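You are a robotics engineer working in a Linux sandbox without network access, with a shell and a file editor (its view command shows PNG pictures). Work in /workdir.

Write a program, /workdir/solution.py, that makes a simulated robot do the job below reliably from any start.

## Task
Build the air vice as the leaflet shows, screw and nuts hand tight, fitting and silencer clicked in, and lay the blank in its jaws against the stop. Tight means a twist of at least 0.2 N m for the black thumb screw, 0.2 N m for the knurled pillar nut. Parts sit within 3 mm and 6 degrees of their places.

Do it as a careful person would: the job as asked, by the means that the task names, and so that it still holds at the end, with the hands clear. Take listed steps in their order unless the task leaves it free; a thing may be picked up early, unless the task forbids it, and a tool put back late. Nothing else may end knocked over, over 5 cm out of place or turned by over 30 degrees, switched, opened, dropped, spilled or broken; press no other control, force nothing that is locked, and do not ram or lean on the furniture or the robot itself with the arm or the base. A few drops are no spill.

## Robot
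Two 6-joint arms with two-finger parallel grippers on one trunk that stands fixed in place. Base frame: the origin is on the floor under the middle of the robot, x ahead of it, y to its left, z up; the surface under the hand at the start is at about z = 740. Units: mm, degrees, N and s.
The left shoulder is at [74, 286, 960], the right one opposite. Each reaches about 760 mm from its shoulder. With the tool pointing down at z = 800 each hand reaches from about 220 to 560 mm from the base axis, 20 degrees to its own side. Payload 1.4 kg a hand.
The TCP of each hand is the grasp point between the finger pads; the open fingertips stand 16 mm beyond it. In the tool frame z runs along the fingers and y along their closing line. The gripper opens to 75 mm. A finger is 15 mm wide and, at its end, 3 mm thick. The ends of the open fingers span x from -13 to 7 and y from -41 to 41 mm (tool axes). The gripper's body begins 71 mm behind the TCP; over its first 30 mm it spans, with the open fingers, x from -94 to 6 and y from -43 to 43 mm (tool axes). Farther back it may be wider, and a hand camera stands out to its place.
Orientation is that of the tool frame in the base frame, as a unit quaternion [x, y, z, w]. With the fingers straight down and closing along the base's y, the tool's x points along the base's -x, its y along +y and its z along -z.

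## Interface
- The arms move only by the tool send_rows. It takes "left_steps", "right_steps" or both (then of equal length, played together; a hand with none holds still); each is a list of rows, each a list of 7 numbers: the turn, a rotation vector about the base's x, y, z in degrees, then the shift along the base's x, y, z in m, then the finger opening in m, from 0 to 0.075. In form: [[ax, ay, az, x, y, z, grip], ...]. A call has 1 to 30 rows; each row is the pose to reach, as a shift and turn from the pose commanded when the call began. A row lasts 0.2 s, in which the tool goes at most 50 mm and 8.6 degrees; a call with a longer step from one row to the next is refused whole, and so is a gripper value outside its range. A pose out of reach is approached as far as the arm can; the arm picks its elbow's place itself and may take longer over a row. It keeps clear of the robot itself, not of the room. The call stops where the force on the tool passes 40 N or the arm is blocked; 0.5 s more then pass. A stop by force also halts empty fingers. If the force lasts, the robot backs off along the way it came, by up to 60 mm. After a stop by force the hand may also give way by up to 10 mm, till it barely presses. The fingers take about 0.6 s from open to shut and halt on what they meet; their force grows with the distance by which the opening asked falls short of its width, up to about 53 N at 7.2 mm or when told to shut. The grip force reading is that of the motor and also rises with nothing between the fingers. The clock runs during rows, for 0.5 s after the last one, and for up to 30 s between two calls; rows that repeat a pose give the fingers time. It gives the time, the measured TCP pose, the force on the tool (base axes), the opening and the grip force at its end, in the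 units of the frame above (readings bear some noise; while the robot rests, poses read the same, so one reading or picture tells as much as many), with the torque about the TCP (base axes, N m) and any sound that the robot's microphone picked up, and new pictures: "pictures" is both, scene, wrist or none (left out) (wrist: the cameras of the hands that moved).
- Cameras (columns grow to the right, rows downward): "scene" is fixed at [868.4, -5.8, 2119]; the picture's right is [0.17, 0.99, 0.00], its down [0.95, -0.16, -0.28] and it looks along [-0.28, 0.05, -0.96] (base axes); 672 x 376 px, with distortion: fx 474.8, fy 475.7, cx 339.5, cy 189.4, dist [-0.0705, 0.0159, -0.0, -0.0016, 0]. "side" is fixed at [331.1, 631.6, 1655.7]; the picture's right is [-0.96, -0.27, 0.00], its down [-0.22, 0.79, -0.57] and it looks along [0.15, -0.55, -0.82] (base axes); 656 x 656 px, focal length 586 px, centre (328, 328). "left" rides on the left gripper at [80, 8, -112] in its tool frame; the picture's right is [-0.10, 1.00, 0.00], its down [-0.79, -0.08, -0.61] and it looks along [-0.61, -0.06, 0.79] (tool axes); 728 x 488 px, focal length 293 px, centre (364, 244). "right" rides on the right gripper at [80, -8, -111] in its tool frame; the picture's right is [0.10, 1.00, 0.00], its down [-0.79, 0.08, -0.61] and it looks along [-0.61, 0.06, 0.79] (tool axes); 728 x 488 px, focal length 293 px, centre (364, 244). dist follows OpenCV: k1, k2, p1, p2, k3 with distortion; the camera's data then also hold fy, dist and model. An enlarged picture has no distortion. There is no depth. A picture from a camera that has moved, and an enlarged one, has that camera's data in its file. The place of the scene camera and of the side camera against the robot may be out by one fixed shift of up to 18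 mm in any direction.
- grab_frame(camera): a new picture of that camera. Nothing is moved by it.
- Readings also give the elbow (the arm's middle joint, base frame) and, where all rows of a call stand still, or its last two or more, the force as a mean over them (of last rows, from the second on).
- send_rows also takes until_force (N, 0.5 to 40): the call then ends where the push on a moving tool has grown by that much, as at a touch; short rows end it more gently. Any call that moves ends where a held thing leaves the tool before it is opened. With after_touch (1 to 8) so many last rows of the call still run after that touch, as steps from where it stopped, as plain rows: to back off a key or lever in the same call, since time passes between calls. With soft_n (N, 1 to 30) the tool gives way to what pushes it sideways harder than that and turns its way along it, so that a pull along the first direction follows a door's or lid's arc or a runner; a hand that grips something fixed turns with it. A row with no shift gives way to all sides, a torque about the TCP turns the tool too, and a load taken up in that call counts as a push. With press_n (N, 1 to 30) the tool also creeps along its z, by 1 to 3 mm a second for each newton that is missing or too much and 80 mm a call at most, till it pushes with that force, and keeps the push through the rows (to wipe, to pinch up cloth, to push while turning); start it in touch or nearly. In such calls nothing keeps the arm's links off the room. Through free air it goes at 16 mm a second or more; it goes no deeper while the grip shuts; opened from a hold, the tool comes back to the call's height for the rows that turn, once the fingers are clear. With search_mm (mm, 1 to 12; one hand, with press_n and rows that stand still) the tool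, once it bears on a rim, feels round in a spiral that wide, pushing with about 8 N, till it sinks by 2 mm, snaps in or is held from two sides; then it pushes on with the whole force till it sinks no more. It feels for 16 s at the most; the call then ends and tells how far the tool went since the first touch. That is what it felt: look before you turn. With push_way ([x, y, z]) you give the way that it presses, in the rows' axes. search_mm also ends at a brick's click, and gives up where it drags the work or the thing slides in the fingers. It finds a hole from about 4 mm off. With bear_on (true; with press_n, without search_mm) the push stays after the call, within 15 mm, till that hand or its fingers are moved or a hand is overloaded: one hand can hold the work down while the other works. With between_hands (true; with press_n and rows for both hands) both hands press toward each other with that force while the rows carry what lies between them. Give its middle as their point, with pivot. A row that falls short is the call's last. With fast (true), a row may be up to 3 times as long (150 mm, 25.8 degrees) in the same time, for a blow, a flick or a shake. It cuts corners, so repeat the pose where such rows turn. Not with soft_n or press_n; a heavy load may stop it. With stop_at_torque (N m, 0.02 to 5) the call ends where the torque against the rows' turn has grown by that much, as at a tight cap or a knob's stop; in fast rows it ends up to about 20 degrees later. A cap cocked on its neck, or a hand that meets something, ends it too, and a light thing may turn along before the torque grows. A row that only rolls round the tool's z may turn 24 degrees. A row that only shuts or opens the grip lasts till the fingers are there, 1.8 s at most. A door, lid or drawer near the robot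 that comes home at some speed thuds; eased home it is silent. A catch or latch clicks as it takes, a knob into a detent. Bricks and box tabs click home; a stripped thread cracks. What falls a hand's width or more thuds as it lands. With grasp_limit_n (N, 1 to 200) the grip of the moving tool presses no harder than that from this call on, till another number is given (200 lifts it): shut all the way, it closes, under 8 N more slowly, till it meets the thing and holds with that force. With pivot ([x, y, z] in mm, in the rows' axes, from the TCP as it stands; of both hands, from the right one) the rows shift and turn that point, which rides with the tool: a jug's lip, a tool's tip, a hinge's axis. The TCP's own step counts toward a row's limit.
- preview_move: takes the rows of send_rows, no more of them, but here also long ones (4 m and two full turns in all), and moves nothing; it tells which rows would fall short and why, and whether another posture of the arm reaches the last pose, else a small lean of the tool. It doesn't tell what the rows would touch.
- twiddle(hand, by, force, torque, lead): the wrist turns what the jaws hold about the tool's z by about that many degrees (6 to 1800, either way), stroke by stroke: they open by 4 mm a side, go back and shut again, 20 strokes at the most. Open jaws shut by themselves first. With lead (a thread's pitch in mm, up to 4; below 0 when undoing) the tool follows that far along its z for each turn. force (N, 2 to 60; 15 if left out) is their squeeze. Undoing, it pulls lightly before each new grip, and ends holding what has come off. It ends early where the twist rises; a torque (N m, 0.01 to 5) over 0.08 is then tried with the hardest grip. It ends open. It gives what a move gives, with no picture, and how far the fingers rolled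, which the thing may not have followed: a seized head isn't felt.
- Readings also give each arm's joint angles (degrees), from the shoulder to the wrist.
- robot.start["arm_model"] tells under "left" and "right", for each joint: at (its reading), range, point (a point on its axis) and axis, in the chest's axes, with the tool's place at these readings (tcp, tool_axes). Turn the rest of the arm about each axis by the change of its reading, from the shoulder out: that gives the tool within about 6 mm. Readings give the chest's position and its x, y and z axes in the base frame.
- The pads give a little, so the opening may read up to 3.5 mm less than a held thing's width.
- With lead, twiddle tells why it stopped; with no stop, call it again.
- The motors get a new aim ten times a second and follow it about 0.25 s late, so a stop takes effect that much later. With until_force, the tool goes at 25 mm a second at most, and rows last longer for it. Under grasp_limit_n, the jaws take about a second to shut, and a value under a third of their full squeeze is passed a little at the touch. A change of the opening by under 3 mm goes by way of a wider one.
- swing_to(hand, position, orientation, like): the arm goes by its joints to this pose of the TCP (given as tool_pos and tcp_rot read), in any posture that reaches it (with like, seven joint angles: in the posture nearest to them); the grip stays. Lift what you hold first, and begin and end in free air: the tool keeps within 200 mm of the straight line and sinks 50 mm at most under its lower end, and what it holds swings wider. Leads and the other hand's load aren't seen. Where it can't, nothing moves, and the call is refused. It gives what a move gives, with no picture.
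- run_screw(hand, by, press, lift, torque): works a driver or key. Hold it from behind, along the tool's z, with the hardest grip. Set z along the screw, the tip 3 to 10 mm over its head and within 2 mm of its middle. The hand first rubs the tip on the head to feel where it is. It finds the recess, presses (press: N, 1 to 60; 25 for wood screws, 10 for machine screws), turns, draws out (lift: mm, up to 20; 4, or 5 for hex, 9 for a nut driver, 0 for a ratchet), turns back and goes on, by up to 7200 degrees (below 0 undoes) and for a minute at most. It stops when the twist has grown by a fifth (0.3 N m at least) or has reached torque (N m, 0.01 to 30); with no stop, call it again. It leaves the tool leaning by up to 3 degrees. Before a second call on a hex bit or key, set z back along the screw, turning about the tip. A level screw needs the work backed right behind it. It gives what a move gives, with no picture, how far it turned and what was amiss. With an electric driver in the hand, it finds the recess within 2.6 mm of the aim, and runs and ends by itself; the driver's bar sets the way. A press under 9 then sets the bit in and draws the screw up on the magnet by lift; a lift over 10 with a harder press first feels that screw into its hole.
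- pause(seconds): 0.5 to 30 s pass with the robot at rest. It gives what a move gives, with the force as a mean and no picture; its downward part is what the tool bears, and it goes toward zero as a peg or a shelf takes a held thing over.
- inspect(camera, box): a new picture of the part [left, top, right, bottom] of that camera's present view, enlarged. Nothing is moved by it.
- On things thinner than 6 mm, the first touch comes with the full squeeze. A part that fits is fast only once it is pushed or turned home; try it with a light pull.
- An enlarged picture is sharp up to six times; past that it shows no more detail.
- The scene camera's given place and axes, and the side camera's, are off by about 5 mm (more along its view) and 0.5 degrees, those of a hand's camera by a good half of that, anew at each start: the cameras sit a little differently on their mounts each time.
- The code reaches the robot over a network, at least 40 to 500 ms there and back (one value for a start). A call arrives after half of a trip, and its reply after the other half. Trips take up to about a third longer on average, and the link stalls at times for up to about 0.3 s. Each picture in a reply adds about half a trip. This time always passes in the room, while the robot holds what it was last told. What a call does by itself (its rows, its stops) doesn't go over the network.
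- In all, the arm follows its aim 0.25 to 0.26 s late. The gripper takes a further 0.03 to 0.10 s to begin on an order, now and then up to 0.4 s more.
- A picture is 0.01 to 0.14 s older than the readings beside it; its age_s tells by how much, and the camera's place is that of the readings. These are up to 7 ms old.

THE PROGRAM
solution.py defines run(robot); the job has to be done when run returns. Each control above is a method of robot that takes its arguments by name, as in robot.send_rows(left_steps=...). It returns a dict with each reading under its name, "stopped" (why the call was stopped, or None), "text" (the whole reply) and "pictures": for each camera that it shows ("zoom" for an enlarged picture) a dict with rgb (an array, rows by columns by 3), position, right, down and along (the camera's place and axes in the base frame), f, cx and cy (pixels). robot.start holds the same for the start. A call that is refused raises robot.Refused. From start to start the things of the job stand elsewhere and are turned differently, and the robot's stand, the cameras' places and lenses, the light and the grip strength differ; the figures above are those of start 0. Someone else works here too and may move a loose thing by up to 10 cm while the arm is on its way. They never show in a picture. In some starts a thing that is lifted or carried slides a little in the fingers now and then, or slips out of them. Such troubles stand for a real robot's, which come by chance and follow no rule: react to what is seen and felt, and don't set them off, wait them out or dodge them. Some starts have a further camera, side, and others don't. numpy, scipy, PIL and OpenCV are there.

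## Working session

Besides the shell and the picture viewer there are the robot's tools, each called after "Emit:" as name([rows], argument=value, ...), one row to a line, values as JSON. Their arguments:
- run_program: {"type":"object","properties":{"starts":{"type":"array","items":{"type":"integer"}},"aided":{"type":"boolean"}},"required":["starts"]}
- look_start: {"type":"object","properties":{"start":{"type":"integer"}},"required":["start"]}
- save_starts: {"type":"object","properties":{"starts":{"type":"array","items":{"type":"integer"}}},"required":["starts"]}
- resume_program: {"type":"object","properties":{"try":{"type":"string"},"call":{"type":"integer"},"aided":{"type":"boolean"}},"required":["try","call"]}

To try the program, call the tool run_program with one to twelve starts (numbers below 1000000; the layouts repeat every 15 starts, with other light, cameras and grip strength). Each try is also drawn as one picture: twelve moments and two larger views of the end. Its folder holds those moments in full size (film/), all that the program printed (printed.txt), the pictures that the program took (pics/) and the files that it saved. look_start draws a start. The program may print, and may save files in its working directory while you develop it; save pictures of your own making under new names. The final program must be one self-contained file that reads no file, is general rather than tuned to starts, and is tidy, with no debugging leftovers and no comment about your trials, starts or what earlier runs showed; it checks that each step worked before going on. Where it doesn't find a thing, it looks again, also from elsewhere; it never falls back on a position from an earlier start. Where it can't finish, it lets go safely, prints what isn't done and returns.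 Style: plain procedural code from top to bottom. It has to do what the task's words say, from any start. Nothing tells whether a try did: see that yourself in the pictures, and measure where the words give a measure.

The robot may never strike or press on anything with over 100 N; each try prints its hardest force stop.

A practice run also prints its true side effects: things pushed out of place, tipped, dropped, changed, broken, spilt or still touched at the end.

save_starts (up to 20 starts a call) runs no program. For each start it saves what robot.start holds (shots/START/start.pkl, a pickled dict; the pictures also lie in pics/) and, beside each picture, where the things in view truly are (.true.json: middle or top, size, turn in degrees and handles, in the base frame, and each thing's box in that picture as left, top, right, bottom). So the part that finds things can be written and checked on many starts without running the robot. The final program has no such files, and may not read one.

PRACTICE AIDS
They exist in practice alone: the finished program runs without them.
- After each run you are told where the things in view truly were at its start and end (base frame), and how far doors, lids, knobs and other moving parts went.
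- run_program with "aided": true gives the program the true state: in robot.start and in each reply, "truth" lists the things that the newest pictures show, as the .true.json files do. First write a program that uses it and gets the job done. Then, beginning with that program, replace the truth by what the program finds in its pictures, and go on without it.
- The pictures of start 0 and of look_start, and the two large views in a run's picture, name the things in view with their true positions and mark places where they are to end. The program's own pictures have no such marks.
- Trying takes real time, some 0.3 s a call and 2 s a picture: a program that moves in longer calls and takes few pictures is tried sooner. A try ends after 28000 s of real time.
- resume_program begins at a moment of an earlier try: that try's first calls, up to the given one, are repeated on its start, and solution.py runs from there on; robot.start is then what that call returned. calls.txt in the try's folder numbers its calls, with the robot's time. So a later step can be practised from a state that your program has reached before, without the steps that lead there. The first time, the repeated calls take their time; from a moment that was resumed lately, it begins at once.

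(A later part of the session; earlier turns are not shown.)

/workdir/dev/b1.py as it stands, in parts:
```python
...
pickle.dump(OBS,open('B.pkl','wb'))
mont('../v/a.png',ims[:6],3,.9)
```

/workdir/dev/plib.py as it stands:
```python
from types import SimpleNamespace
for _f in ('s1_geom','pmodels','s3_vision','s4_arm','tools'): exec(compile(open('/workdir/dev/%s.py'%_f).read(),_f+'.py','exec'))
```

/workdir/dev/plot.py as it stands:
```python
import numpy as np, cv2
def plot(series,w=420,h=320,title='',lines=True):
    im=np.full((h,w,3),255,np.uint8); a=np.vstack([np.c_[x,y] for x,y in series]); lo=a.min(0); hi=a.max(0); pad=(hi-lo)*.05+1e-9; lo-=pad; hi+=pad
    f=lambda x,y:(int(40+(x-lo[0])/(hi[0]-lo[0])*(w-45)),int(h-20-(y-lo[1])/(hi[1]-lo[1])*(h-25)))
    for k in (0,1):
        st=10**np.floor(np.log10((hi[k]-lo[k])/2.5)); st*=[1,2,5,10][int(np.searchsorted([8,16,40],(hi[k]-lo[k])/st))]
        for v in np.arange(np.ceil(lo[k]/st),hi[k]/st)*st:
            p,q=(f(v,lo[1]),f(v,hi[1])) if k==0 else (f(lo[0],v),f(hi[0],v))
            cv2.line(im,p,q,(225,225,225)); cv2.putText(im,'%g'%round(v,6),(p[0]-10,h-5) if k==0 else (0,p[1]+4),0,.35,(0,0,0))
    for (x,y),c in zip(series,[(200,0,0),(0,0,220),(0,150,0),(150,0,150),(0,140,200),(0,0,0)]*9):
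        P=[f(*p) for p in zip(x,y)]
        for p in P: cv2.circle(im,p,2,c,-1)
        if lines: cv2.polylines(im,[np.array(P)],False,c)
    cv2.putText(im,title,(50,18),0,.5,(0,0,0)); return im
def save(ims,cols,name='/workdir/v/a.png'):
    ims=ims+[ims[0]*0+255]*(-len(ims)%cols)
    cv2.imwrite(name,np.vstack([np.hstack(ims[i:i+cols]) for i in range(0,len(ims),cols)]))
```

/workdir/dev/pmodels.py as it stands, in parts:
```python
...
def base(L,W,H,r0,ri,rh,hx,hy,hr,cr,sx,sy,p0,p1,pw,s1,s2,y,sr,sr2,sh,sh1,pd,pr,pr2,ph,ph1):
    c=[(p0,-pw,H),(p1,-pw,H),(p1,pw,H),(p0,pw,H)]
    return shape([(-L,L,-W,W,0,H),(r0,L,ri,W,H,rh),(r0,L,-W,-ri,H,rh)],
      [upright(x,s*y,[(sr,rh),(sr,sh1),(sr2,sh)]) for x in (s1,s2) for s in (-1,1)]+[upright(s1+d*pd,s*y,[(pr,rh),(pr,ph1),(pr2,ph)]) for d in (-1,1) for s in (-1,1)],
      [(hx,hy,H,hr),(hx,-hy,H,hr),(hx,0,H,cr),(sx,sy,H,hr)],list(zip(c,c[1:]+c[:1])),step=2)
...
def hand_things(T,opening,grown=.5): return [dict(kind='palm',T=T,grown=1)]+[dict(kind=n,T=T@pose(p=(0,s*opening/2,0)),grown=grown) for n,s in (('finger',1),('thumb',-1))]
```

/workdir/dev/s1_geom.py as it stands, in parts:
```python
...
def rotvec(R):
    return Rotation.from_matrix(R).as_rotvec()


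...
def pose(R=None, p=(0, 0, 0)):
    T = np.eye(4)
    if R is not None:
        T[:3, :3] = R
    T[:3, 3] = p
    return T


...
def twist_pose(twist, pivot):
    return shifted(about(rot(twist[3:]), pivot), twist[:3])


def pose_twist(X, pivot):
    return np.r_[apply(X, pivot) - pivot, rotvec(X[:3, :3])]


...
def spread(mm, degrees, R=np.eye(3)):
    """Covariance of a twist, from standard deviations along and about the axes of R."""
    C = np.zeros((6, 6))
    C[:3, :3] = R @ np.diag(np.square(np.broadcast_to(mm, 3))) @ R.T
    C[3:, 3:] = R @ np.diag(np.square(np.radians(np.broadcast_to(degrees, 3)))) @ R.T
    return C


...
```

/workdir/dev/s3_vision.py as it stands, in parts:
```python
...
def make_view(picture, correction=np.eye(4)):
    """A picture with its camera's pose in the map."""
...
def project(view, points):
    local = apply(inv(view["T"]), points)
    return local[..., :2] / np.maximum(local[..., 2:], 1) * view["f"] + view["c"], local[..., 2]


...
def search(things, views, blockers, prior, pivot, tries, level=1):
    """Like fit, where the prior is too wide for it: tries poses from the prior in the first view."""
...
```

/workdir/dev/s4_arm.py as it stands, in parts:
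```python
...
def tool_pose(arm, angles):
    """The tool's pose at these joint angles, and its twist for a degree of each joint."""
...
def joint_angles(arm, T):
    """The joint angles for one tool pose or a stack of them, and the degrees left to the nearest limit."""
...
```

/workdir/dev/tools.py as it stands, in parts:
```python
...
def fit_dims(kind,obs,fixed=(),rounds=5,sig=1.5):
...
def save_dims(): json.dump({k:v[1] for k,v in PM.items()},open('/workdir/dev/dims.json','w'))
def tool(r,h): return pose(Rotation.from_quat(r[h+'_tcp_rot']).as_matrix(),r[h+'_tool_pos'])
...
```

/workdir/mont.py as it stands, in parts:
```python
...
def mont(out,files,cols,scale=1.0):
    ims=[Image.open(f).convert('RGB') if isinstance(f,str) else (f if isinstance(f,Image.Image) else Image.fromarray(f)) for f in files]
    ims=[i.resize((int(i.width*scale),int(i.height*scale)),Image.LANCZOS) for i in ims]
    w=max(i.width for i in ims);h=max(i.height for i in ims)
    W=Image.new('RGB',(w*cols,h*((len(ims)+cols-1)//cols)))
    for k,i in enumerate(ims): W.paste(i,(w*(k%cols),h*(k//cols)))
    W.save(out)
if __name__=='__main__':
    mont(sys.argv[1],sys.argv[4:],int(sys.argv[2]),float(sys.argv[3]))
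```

View /workdir/v/a.png

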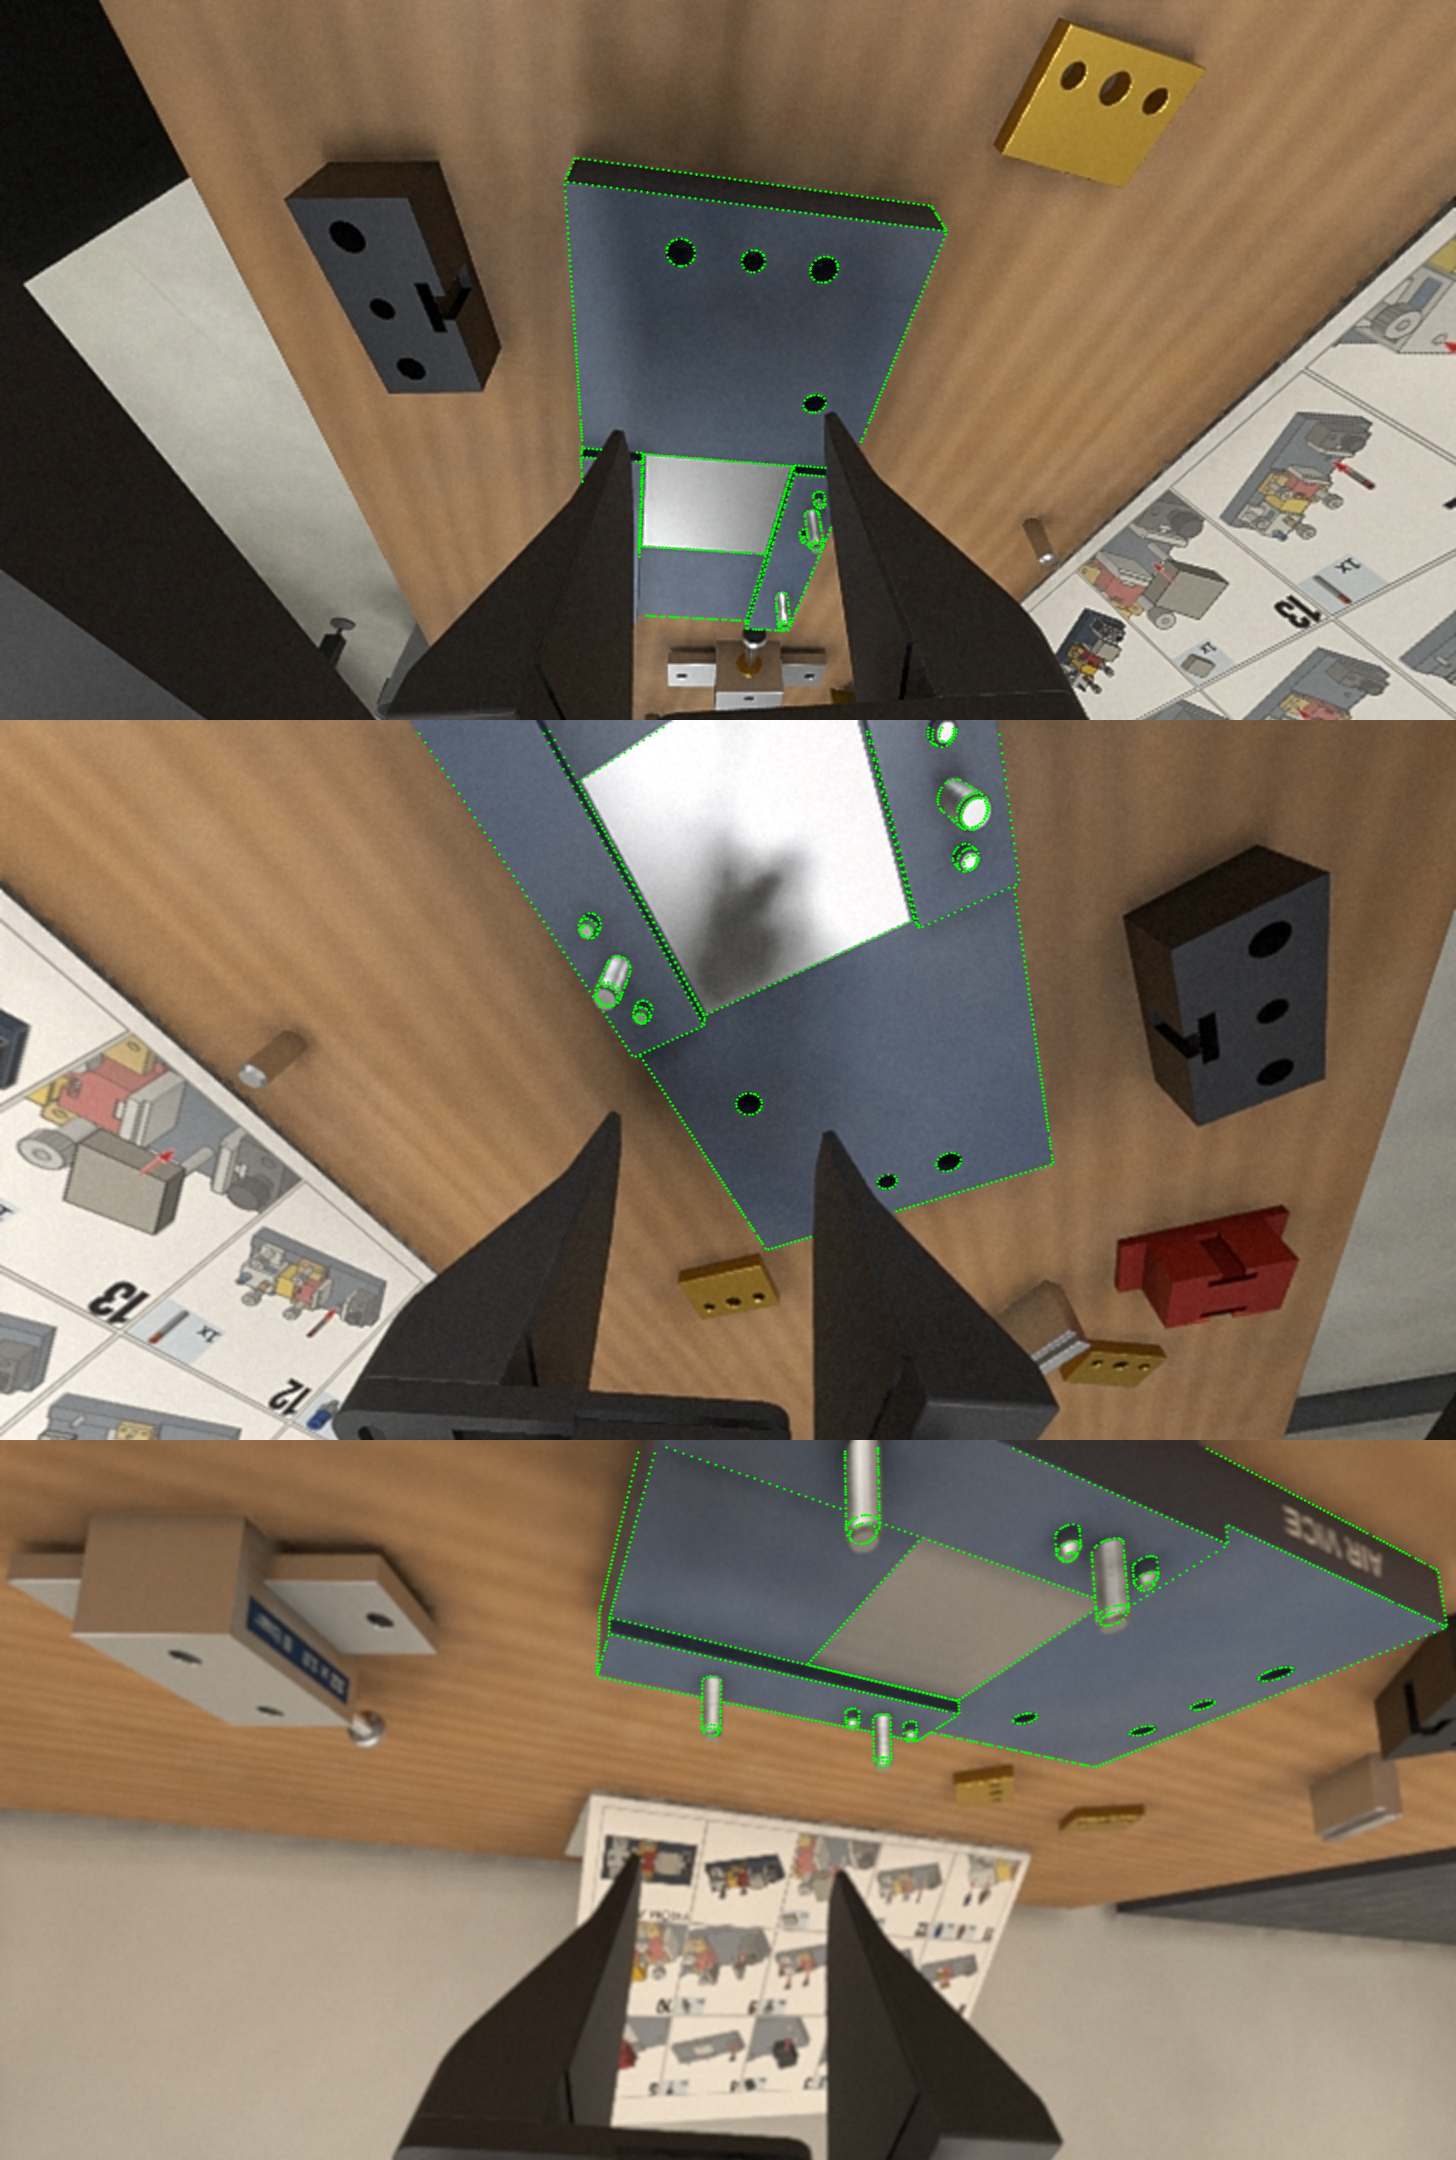

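```bash
cd /workdir/dev && cat > b2.py <<'E'
from plib import *
OBS=pickle.load(open('B.pkl','rb'))
obs=[o for st in OBS for o in OBS[st] if o['tag']=='dither' and o['support']>.6]
D=pickle.load(open('../runs/008_start2/D.pkl','rb'))
PM['base'][1].update(sh=51.3,sh1=50); SHAPES['base']=base(**PM['base'][1])
M={o['h']:o for o in OBS[2]}
for n in ('baseL','baseM','baseR'):
    for h,r,full,z in D[n]:
        vs=[make_view(full),make_view(z)]; bl=hand_things(tool(r,h)@M[h]['M'],75); B=dict(kind='base',T=M[h]['T'])
        f=search([B],vs,bl,spread(10,3),tool(r,h)[:3,3]-100*UP,36,1); print(n,round(f['support'],2),end=' ')
        obs.append(dict(views=vs,T=f['X']@B['T'],blockers=bl))
for o in obs: o['prior']=spread(50,30)
fit_dims('base',obs,['L'],6,3); fit_dims('base',obs,['L'],5,3); save_dims()
out={}
for st in OBS:
    for o in OBS[st]:
        f=fit([dict(kind='base',T=o['T'])],o['views'],o['blockers'],spread(50,30),o['T'][:3,3],1.5); o['T']=f['X']@o['T']; o['known']=f['known']
    out[st]=[{k:v for k,v in o.items() if k not in('views','blockers')} for o in OBS[st]]
pickle.dump(out,open('B2.pkl','wb'))
E
python3 b2.py; cat > b3.py <<'E'
from plib import *
from scipy.optimize import least_squares
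OBS=pickle.load(open('B2.pkl','rb'))
def gravity(a):
    s=np.sin(np.radians([a[1],a[1]+a[2]-CROOK,a[1]+a[2]+a[3]]))
    return s
for st in OBS:
  for h in ('left','right'):
    arm=SimpleNamespace(shoulder=np.array([60,300 if h=='left' else -300,960.]))
    O=[o for o in OBS[st] if o['h']==h and o['tag']=='dither']
    for o in O: o['q']=joint_angles(arm,tool(o['r'],h))[0]; o['TB']=inv(o['T'])@tool(o['r'],h)@o['M']
    B0=O[0]['T']
    def res(x,mode,O=O):
        B=twist_pose(x[:6]*[1,1,1,.01745,.01745,.01745],B0[:3,3])@B0; out=[]
        for o in O:
            a=o['q']+x[6:12]; s=gravity(o['q'])
            if mode>0: a=a+np.r_[0,x[12]*(s[0]+.6*s[1]+.2*s[2]),x[13]*(s[1]+.3*s[2]),x[14]*s[2],0,0]
            if mode>1: a=a+x[21:27]*(o['q']-O[0]['q'])/100
            T=tool_pose(arm,a)[0]@twist_pose(x[15:21]*[1,1,1,.01745,.01745,.01745],np.zeros(3))
            out.append(pose_twist(B@o['TB']@inv(T),T[:3,3])*[1,1,1,57.3*3,57.3*3,57.3*3])
        return np.r_[np.ravel(out),x[:6]/100,x[6:15]/10,x[15:21],x[21:]/10]
    for mode in (0,1,2):
        x=least_squares(res,np.zeros(27),args=(mode,)).x; e=res(x,mode)[:-27].reshape(-1,6)/[1,1,1,3,3,3]
        print(st,h,mode,e.std(0),'off',x[6:12],'sag',x[12:15],'gain',x[21:] if mode>1 else '')
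E
python3 b3.py
```

```text
baseL 0.92 baseL 0.95 baseL 0.95 baseM 0.9 baseR 0.91 baseR 0.92 baseR 0.88 base W=64.90 H=21.59 r0=-15.83 ri=36.58 rh=27.68 hx=-116.04 hy=26.02 hr=5.04 cr=4.19 sx=-54.69 sy=37.59 p0=-15.07 p1=58.29 pw=36.49 s1=13.15 s2=92.24 y=52.00 sr=3.59 sr2=2.90 sh=50.93 sh1=49.43 pd=15.01 pr=2.85 pr2=1.70 ph=34.84 ph1=32.64 | rms,found [0.43 0.81]
base W=64.90 H=21.60 r0=-15.84 ri=36.59 rh=27.70 hx=-116.05 hy=26.02 hr=5.04 cr=4.19 sx=-54.70 sy=37.59 p0=-15.08 p1=58.28 pw=36.49 s1=13.12 s2=92.19 y=52.00 sr=3.63 sr2=2.91 sh=50.94 sh1=49.43 pd=15.02 pr=2.86 pr2=1.70 ph=34.86 ph1=32.65 | rms,found [0.43 0.81]
2 left 0 [0.52 0.47 0.43 0.1  0.12 0.11] off [-0.22  0.49 -0.14  2.49 -0.66  1.85] sag [ 0. -0. -0.] gain 
2 left 1 [0.49 0.39 0.33 0.09 0.12 0.11] off [-0.26 -0.73 -0.55  2.81 -0.82  1.9 ] sag [0.47 0.38 0.39] gain 
2 left 2 [0.41 0.4  0.29 0.08 0.11 0.1 ] off [-0.25  1.16 -1.26  2.05 -0.79  1.88] sag [-0.18  1.16  0.87] gain [-0.21  0.75  0.35  0.81 -1.12  0.08]
2 right 0 [0.7  0.55 0.35 0.14 0.17 0.08] off [-0.05  0.69  0.9  -1.13  1.03  1.49] sag [ 0. -0. -0.] gain 
2 right 1 [0.56 0.5  0.35 0.11 0.19 0.07] off [-0.03  0.46 -0.48 -0.76  1.11  1.32] sag [0.2  0.89 0.44] gain 
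2 right 2 [0.54 0.48 0.33 0.08 0.18 0.08] off [-0.04  1.14 -0.74 -0.74  1.31  1.44] sag [-0.28  1.24  0.64] gain [ 0.04  1.13  0.45  0.34 -1.15  0.1 ]
9 left 0 [0.37 0.47 0.25 0.1  0.11 0.14] off [ 0.62  1.17 -0.23 -2.32  1.11 -2.92] sag [-0.  0. -0.] gain 
9 left 1 [0.38 0.44 0.22 0.1  0.11 0.14] off [ 0.61  0.4  -0.11 -2.17  1.06 -2.92] sag [ 0.3   0.01 -0.04] gain 
9 left 2 [0.35 0.41 0.22 0.09 0.11 0.12] off [ 0.61 -1.5   1.5  -1.66  1.07 -2.94] sag [ 1.49 -1.28 -0.39] gain [ 0.09 -1.84 -0.65 -1.04 -0.53 -0.07]
9 right 0 [0.51 0.63 0.3  0.05 0.05 0.13] off [ 0.2   0.35 -0.19 -1.45 -0.12  4.1 ] sag [-0. -0. -0.] gain 
9 right 1 [0.5  0.64 0.22 0.06 0.06 0.13] off [ 0.21  0.6  -1.63 -1.6  -0.14  4.08] sag [-0.11  1.09  0.25] gain 
9 right 2 [0.46 0.53 0.13 0.05 0.06 0.09] off [ 0.18  0.86 -1.13 -1.12  0.3   4.1 ] sag [0.4  0.45 0.68] gain [-0.76  0.03  0.36  0.08 -2.55  0.28]
```

```bash
cd /workdir/dev && cat >> b3.py <<'E'
    x=least_squares(res,np.zeros(27),args=(0,)).x
    B=twist_pose(x[:6]*[1,1,1,.01745,.01745,.01745],B0[:3,3])@B0
    for o in OBS[st]:
        if o['h']==h:
            o['q']=joint_angles(arm,tool(o['r'],h))[0]; o['qt']=joint_angles(arm,B@inv(o['T'])@tool(o['r'],h)@o['M']@inv(twist_pose(x[15:21]*[1,1,1,.01745,.01745,.01745],np.zeros(3))))[0]-x[6:12]
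    for tag in ('go','dither'):
        O=[o for o in OBS[st] if o['h']==h and o['tag']==tag]; e=np.array([o['q']-o['a'] for o in O]); e2=np.array([o['qt']-o['q'] for o in O]); e3=np.array([o['qt']-o['a'] for o in O]); print('  ',tag,'q-qc',e.mean(0),e.std(0),'qt-q',e2.std(0),'qt-qc',e3.std(0))
from plot import *
ims=[]
for st,h in ((2,'left'),(9,'right')):
    O=[o for o in OBS[st] if o['h']==h and o['tag']=='ramp']; a0=O[0]['a']
    for j in range(6): ims.append(plot([([o['a'][j]-a0[j] for o in O],[o[k][j]-a0[j] for o in O]) for k in ('q','qt')],330,280,f'{st}{h} J{j+1}'))
    O=[o for o in OBS[st] if o['h']==h and o['tag']=='creep']
    for j in range(6): ims.append(plot([([o['r']['time_s']-O[0]['r']['time_s'] for o in O],[o[k][j]-a0[j] for o in O]) for k in ('q','qt','a')],330,280,f'creep J{j+1}'))
save(ims,6)
E
python3 b3.py | grep q-qc
```

```text
   go q-qc [-0.01 -0.28  0.32 -0.11  0.13  0.09] [0.3  1.32 0.76 0.55 0.76 0.73] qt-q [0.19 0.14 0.23 0.19 0.13 0.14] qt-qc [0.49 1.36 0.75 0.57 0.85 0.82]
   dither q-qc [0.03 0.04 0.15 0.06 0.09 0.04] [0.06 0.23 0.37 0.25 0.12 0.11] qt-q [0.07 0.19 0.35 0.25 0.11 0.11] qt-qc [0.1  0.29 0.66 0.41 0.2  0.15]
   go q-qc [-0.05 -0.12  0.29  0.09 -0.05  0.06] [0.26 1.19 0.84 0.81 0.8  0.76] qt-q [0.15 0.24 0.37 0.33 0.19 0.14] qt-qc [0.39 1.3  0.9  0.98 0.93 0.85]
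   dither q-qc [-0.    0.13  0.15 -0.06  0.08  0.05] [0.07 0.19 0.23 0.15 0.15 0.13] qt-q [0.11 0.23 0.39 0.29 0.17 0.1 ] qt-qc [0.12 0.31 0.38 0.26 0.23 0.13]
   go q-qc [ 0.01 -0.07  0.34  0.    0.12  0.12] [0.33 1.52 1.12 0.88 0.8  0.64] qt-q [0.18 0.15 0.27 0.22 0.14 0.11] qt-qc [0.49 1.58 1.14 0.94 0.89 0.71]
   dither q-qc [ 0.04  0.13  0.28 -0.09  0.07  0.03] [0.09 0.23 0.33 0.2  0.2  0.16] qt-q [0.09 0.16 0.29 0.23 0.21 0.11] qt-qc [0.12 0.3  0.5  0.35 0.28 0.17]
   go q-qc [-0.05  0.25 -0.14  0.13 -0.06 -0.09] [0.39 1.43 0.89 1.01 0.7  0.74] qt-q [0.18 0.33 0.58 0.34 0.15 0.13] qt-qc [0.56 1.66 0.95 0.87 0.83 0.84]
   dither q-qc [ 0.02  0.1   0.39 -0.16  0.01 -0.  ] [0.07 0.27 0.57 0.31 0.13 0.1 ] qt-q [0.07 0.14 0.29 0.21 0.09 0.08] qt-qc [0.14 0.26 0.56 0.35 0.19 0.13]
```

View /workdir/v/a.png

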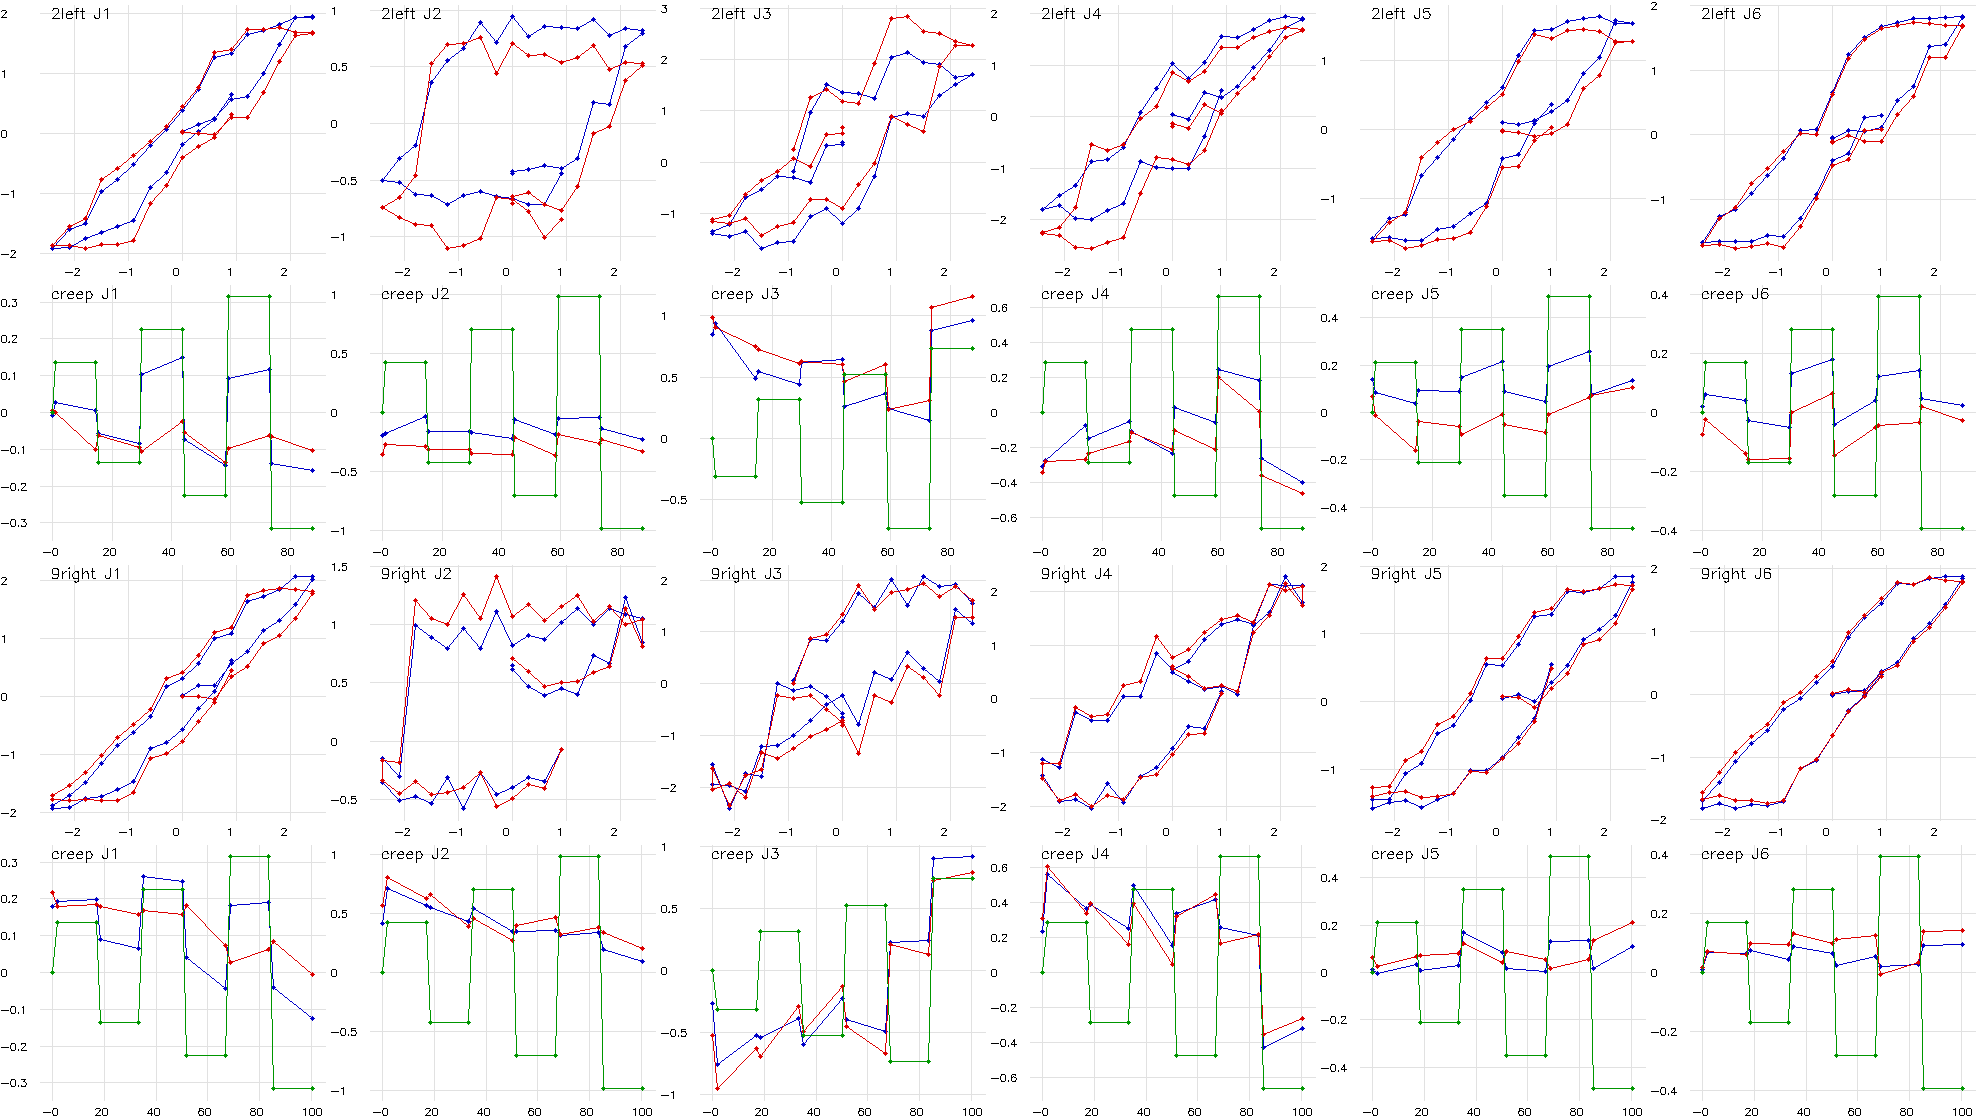

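```bash
cd /workdir
cat > solution.py <<'E'
import sys
sys.path.insert(0,'/workdir/dev')
from plib import *
def run(robot):
    D=[]; rng=np.random.default_rng(0); arms={}
    for h,s in (('left',1),('right',-1)):
        arm=arms[h]=SimpleNamespace(name=h,s=-s,shoulder=np.array([60,300*s,960.]),park=pose(ry(-30)@DOWN,(580 if s>0 else 450,250*s,880)),grip=75)
        robot.swing_to(hand=h,position=list(arm.park[:3,3]),orientation=list(Rotation.from_matrix(arm.park[:3,:3]).as_quat())); arm.sent=arm.park; arm.a=joint_angles(arm,arm.park)[0]
    def send(tag,ds):
        rows={}
        for arm in arms.values():
            C=arm.sent; Ts=[tool_pose(arm,arm.a+d)[0] for d in ds]; arm.sent=Ts[-1]
            rows[arm.name+'_steps']=[list(np.degrees(rotvec(T[:3,:3]@C[:3,:3].T)))+list((T[:3,3]-C[:3,3])/1000)+[arm.grip/1000] for T in Ts]
        t0=time.time(); r=robot.send_rows(**rows,fast=True); out=[]
        for h,arm in arms.items():
            s=arm.s; a=(np.array(r[h+'_joint angles'])[[0,1,3,4,5,6]]-[0,0,0,0,90,0])*[s,1,1,1,s,s]
            T,J=tool_pose(arm,a); a=a+np.linalg.lstsq(J[:3],np.array(r[h+'_tool_pos'])-T[:3,3],rcond=None)[0]
            out.append((a-arm.a,J.T@np.r_[np.array(r[h+'_force'])/1000,r[h+'_moment']]*57.3,J))
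        D.append((tag,ds[-1],out,r['time_s'],time.time()-t0))
    B=np.array([.55,1.4,-1.05,.95,.7,.56])
    for per in (1,2):
      for g in (.7,1,1.2,1.4,1.7,2,2.5):
        for off in (-1,1):
          for end in (-1,1):
            send((per,g,off,end),[B*off*2]*3+[B*g*end*(-1)**(i//per) for i in range(16)][::-1]+[B*0])
    pickle.dump(D,open('D.pkl','wb'))
E
```

```text
(no output)
```

Emit:
run_program(starts=[9])

```text
start 9: the program ran to its end; ended at 277 s after 58 calls; force stops 0; side effects: none; picture: runs/012_start9/film.png
truly, at the start (base frame, mm): short dowel pin middle [528.0, -300.0, 755.0], turned -70.0 degrees; short dowel pin middle [419.0, 36.0, 755.0], turned 34.0 degrees; fixed jaw middle [488.0, 364.0, 756.0], turned -36.0 degrees; sliding jaw middle [422.0, 466.0, 756.0], turned 138.0 degrees; keeper strip middle [680.0, 285.0, 745.0], turned 46.0 degrees; stepped soft jaw middle [575.0, 486.0, 760.0], turned -52.0 degrees; keeper strip middle [697.0, 418.0, 745.0], turned 123.0 degrees; stepped soft jaw middle [505.0, 553.0, 760.0], turned -162.0 degrees; air cylinder middle [656.0, -102.0, 761.0], turned -159.0 degrees; rod guard middle [439.0, -393.0, 758.0], turned 116.0 degrees; orange tipped stop pin middle [425.0, -142.0, 777.0], turned -90.0 degrees; trial blank middle [608.0, -238.0, 750.0], turned 39.0 degrees; black thumb screw middle [421.0, -307.0, 773.0], turned -23.0 degrees; knurled pillar nut middle [481.0, -52.0, 774.0], turned -90.0 degrees; knurled pillar nut middle [481.0, -106.0, 774.0], turned -90.0 degrees; knurled pillar nut middle [481.0, -160.0, 774.0], turned -90.0 degrees
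truly, at the end (base frame, mm): short dowel pin middle [528.0, -300.0, 755.0], turned -70.0 degrees; short dowel pin middle [419.0, 36.0, 755.0], turned 34.0 degrees; fixed jaw middle [488.0, 364.0, 756.0], turned -36.0 degrees; sliding jaw middle [422.0, 466.0, 756.0], turned 138.0 degrees; keeper strip middle [680.0, 285.0, 745.0], turned 46.0 degrees; stepped soft jaw middle [575.0, 486.0, 760.0], turned -52.0 degrees; keeper strip middle [697.0, 418.0, 745.0], turned 123.0 degrees; stepped soft jaw middle [505.0, 553.0, 760.0], turned -162.0 degrees; air cylinder middle [656.0, -102.0, 761.0], turned -159.0 degrees; rod guard middle [439.0, -393.0, 758.0], turned 116.0 degrees; orange tipped stop pin middle [425.0, -142.0, 777.0], turned -90.0 degrees; trial blank middle [608.0, -238.0, 750.0], turned 39.0 degrees; black thumb screw middle [421.0, -307.0, 773.0], turned -23.0 degrees; knurled pillar nut middle [481.0, -52.0, 774.0], turned -90.0 degrees; knurled pillar nut middle [481.0, -106.0, 774.0], turned -90.0 degrees; knurled pillar nut middle [481.0, -160.0, 774.0], turned -90.0 degrees
```

```bash
cd /workdir/dev && cat > t.py <<'E'
from plib import *
D=pickle.load(open('../runs/012_start9/D.pkl','rb'))
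print(np.diff([d[3] for d in D])[::6],np.mean([d[4] for d in D]))
for k in (0,1):
    print(D[0][2][k][2][:3])
    for i in range(0,len(D),4):
        q=np.array([d[2][k][0] for d in D[i:i+4]])*[1,1,-1,1,1,1]
        print(D[i][0][:2],'mean',q.mean(0),'left',np.array([-1,-1,1,1])@q/4,'osc',np.array([-1,1,-1,1])@q/4)
    q=np.array([d[2][k][0] for d in D]); t=np.array([d[2][k][1] for d in D])
    print([np.polyfit(np.radians(q[:,j]),t[:,j],1).round(2).tolist() for j in range(6)])
E
python3 t.py
```

```text
[5.  4.9 4.9 5.1 4.9 4.8 4.9 4.9 5.  4.9] 2.595518388918468
[[ 0.91 -1.3  -4.79 -3.98 -0.27 -0.  ]
 [ 9.09  0.14  0.53  0.44 -2.89  0.77]
 [-0.   -8.78 -5.8  -1.47 -0.08  0.  ]]
(1, 0.7) mean [-0.04  0.27 -0.13  0.02  0.05 -0.04] left [0.27 0.85 0.24 0.36 0.34 0.25] osc [-0.05 -0.02  0.01  0.   -0.05 -0.  ]
(1, 1) mean [-0.03  0.33 -0.13 -0.11 -0.02 -0.04] left [0.18 0.81 0.13 0.28 0.27 0.2 ] osc [ 0.01  0.1   0.08  0.01  0.03 -0.  ]
(1, 1.2) mean [ 0.02 -0.03 -0.46 -0.19  0.01 -0.04] left [ 0.19  0.55 -0.01  0.26  0.25  0.2 ] osc [0.11 0.01 0.08 0.07 0.15 0.05]
(1, 1.4) mean [ 0.04  0.34 -0.34 -0.08  0.1   0.03] left [0.06 0.58 0.29 0.28 0.11 0.07] osc [-0.08  0.05  0.16  0.06 -0.05 -0.08]
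(1, 1.7) mean [ 0.11  0.14 -0.42 -0.03  0.07 -0.01] left [ 0.1   0.18 -0.17  0.07  0.08  0.07] osc [0.07 0.25 0.46 0.15 0.13 0.02]
(1, 2) mean [ 0.13  0.   -0.83 -0.28  0.14  0.04] left [-0.06  0.16  0.07  0.01  0.   -0.03] osc [-0.01 -0.09 -0.3  -0.1   0.05 -0.03]
(1, 2.5) mean [-0.04  0.18 -0.27  0.    0.06 -0.07] left [ 0.02  0.33  0.31 -0.04  0.    0.07] osc [0.07 0.47 0.8  0.28 0.15 0.07]
(2, 0.7) mean [ 0.02  0.19 -0.19  0.02  0.13 -0.04] left [ 0.14  0.41 -0.    0.28  0.22  0.1 ] osc [ 0.06 -0.1  -0.1  -0.03 -0.02  0.05]
(2, 1) mean [ 0.02  0.09 -0.3  -0.06  0.07 -0.02] left [-0.03  0.13  0.17  0.07 -0.02 -0.03] osc [ 0.1  -0.03  0.27  0.12  0.08  0.07]
(2, 1.2) mean [-0.09 -0.   -0.52 -0.1   0.03 -0.14] left [-0.   -0.05 -0.2  -0.12  0.08 -0.  ] osc [ 0.12  0.04 -0.05 -0.02  0.18  0.1 ]
(2, 1.4) mean [-0.04 -0.   -0.55 -0.12  0.05 -0.07] left [-0.03  0.2   0.43  0.15 -0.11 -0.02] osc [0.16 0.26 0.41 0.21 0.2  0.18]
(2, 1.7) mean [-0.    0.01 -0.63 -0.22 -0.05  0.03] left [-0.15  0.05  0.21  0.24 -0.05 -0.08] osc [0.26 0.57 0.57 0.32 0.3  0.23]
(2, 2) mean [-0.11  0.34  0.17  0.18 -0.05 -0.09] left [-0.12 -0.09 -0.08 -0.07 -0.   -0.1 ] osc [0.39 1.03 0.7  0.4  0.29 0.2 ]
(2, 2.5) mean [ 0.04  0.24 -0.39 -0.2   0.05 -0.02] left [-0.01 -0.1  -0.13 -0.15  0.04  0.03] osc [0.45 1.46 0.62 0.65 0.44 0.48]
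[[33.48, 0.02], [-24.18, 0.35], [75.62, -0.32], [-106.76, -0.14], [-9.0, 0.01], [6.93, 0.0]]
[[-0.88 -1.38 -5.81 -3.97  0.36 -0.  ]
 [ 6.79 -0.2  -0.85 -0.58 -2.88  0.77]
 [ 0.   -6.49 -5.43 -1.44  0.1   0.  ]]
(1, 0.7) mean [ 0.05  0.23 -0.16 -0.07  0.06 -0.  ] left [0.11 0.66 0.44 0.34 0.22 0.25] osc [-0.03  0.01  0.03 -0.02 -0.03  0.  ]
(1, 1) mean [ 0.04  0.12 -0.21 -0.02  0.07 -0.01] left [0.14 0.47 0.16 0.11 0.23 0.25] osc [ 0.09 -0.08  0.03  0.08  0.08  0.05]
(1, 1.2) mean [ 0.02  0.15 -0.27 -0.08  0.01 -0.03] left [0.07 0.29 0.16 0.1  0.17 0.18] osc [ 0.05  0.06  0.01 -0.01  0.03  0.03]
(1, 1.4) mean [-0.03  0.16 -0.28 -0.06  0.03 -0.03] left [ 0.05  0.2  -0.05 -0.15  0.05  0.18] osc [0.04 0.   0.04 0.05 0.05 0.07]
(1, 1.7) mean [ 0.11  0.19 -0.22 -0.03  0.03  0.1 ] left [0.03 0.05 0.03 0.07 0.01 0.1 ] osc [0.07 0.13 0.16 0.15 0.14 0.1 ]
(1, 2) mean [ 0.07  0.15 -0.35 -0.07  0.12  0.09] left [ 0.04  0.11  0.05 -0.02 -0.03  0.05] osc [-0.01  0.37  0.22  0.16  0.02  0.  ]
(1, 2.5) mean [ 0.04  0.12 -0.03  0.2   0.11  0.02] left [ 0.06  0.09  0.05 -0.01  0.13  0.12] osc [0.1  0.57 0.58 0.37 0.23 0.07]
(2, 0.7) mean [ 0.    0.15 -0.25 -0.05 -0.   -0.06] left [0.1  0.13 0.01 0.07 0.21 0.2 ] osc [-0.01 -0.08 -0.02  0.09 -0.01  0.  ]
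(2, 1) mean [-0.01  0.14 -0.23  0.05  0.01 -0.08] left [ 0.03 -0.11 -0.09  0.01  0.02  0.03] osc [ 0.    0.17  0.28  0.14  0.03 -0.03]
(2, 1.2) mean [ 0.06  0.23 -0.08  0.18  0.05  0.04] left [-0.02 -0.12 -0.21  0.02 -0.   -0.05] osc [0.09 0.11 0.1  0.1  0.19 0.1 ]
(2, 1.4) mean [0.14 0.27 0.01 0.12 0.09 0.07] left [-0.01  0.04  0.12  0.01 -0.05 -0.03] osc [0.11 0.49 0.4  0.33 0.2  0.13]
(2, 1.7) mean [ 0.04 -0.03 -0.43 -0.04  0.07 -0.03] left [-0.01  0.05 -0.05 -0.17  0.03 -0.03] osc [0.25 0.97 0.64 0.47 0.32 0.18]
(2, 2) mean [ 0.04  0.26 -0.13 -0.08  0.07 -0.01] left [ 0.11  0.03 -0.04 -0.04  0.07  0.1 ] osc [0.36 1.04 0.58 0.48 0.37 0.2 ]
(2, 2.5) mean [ 0.06  0.38 -0.12 -0.02  0.16  0.15] left [-0.18  0.1   0.2   0.05 -0.06 -0.  ] osc [0.4  1.14 1.11 1.   0.52 0.45]
[[42.38, -0.04], [-26.07, 0.28], [127.57, -0.25], [-97.31, 0.06], [-12.94, 0.01], [11.99, -0.01]]
```

```bash
cd /workdir/dev && cat > t.py <<'E'
from plib import *
D=pickle.load(open('../runs/012_start9/D.pkl','rb'))
np.set_printoptions(precision=1)
for k in (0,1):
    for i in list(range(12,24,4))+list(range(28,48,4)):
        print(D[i][0][:2],*[d[2][k][2][:3]@d[2][k][0] for d in D[i:i+4]])
E
python3 t.py
```

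```text
(1, 1.4) [-2.7  0.6 -2. ] [ 0.1 -0.7  0. ] [-1.8  1.4 -8.3] [-3.1 -0.1 -8.9]
(1, 1.7) [-1.6  0.  -0.8] [-0.   0.3 -1.2] [-5.3  1.7 -6.8] [-1.6  1.9 -5.6]
(1, 2) [ 0.1  1.2 -0.7] [-6.   2.1 -6. ] [-4.   1.3 -6.4] [-1.8 -0.3 -4.4]
(2, 0.7) [ 0.5 -1.7  0.5] [ 0.2 -0.4  2. ] [-2.8  0.2 -6.7] [-3.2  1.4 -6.7]
(2, 1) [-2.1 -0.3 -3. ] [-1.4  1.  -1.5] [-2.6 -0.7 -5.3] [0.6 0.4 0. ]
(2, 1.2) [-1.5 -0.7 -1.2] [-2.1 -0.5 -3.4] [-2.7 -2.2 -3.3] [-2.7  0.2 -3.5]
(2, 1.4) [-4.9 -0.1 -3.6] [-2.1 -0.2 -3.3] [-1.5 -2.3 -1.9] [-0.6  1.4 -3.1]
(2, 1.7) [-4.   0.4 -2.6] [-0.3  3.  -5.1] [-2.2 -2.8  0.2] [-2.6  1.  -6.3]
(1, 1.4) [-1.8 -1.1 -1.2] [-1.4 -0.7 -1. ] [-1.4 -0.4 -4. ] [-1.7 -0.  -3.6]
(1, 1.7) [-1.3  0.6 -2.5] [-1.4 -0.  -1.7] [-2.  -0.  -1.9] [-1.4  1.4 -3.4]
(1, 2) [-2.8 -0.5 -1. ] [-1.4 -0.5 -3.6] [-1.4  0.5 -1.6] [-2.2  0.1 -4.7]
(2, 0.7) [-0.8 -0.3 -1.9] [-1.4 -0.5 -1. ] [-1.5 -0.  -3.2] [-2.3 -0.2 -3. ]
(2, 1) [-1.8 -0.5 -3. ] [-0.8 -0.5 -1.9] [-3.4 -0.3 -1.9] [-0.9 -0.2 -2. ]
(2, 1.2) [-0.1  0.9 -0.9] [-0.7 -0.1 -2.6] [-3.  -1.  -2.8] [-2.3  0.5 -2.3]
(2, 1.4) [-2.   0.6 -0.7] [-0.9  0.4 -3.7] [-0.3  0.1  0. ] [-0.2  1.5 -2.9]
(2, 1.7) [-2.1 -1.3  1.6] [-3.3  1.1 -5.1] [-3.4 -1.2  1.1] [-0.6  0.4 -6. ]
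```

```bash
cd /workdir/dev
cat > o1.py <<'E'
from plib import *
def mosaic(pics,z,lim,s):
    y=np.arange(lim[3],lim[2],-1/s); x=np.arange(lim[1],lim[0],-1/s); P=np.full((len(x),len(y),3),float(z)); P[...,0]=x[:,None]; P[...,1]=y[None]
    out=np.zeros(P.shape,np.uint8)
    for p in pics:
        v=make_view(p); at=project(v,P)[0].astype(np.float32); k=(at>0).all(2)&(at<v['size']-1).all(2)
        out[k]=cv2.remap(v['image'],at,None,cv2.INTER_LINEAR)[k]
    for X in range(0,lim[1],100): u=int((lim[1]-X)*s); cv2.line(out,(0,u),(12,u),(255,0,0)); cv2.putText(out,str(X),(14,u+4),0,.35,(255,0,0))
    for Y in range(-800,801,200): u=int((lim[3]-Y)*s); cv2.line(out,(u,0),(u,12),(255,0,0)); cv2.putText(out,str(Y),(u-10,24),0,.35,(255,0,0))
    return out
if __name__=='__main__':
    mont('../v/a.png',[mosaic(pickle.load(open(f'../runs/007_start{i}/D.pkl','rb'))['scene'],740,(50,1050,-850,850),.39) for i in range(12)],3,1)
E
python3 o1.py
```

```text
(no output)
```

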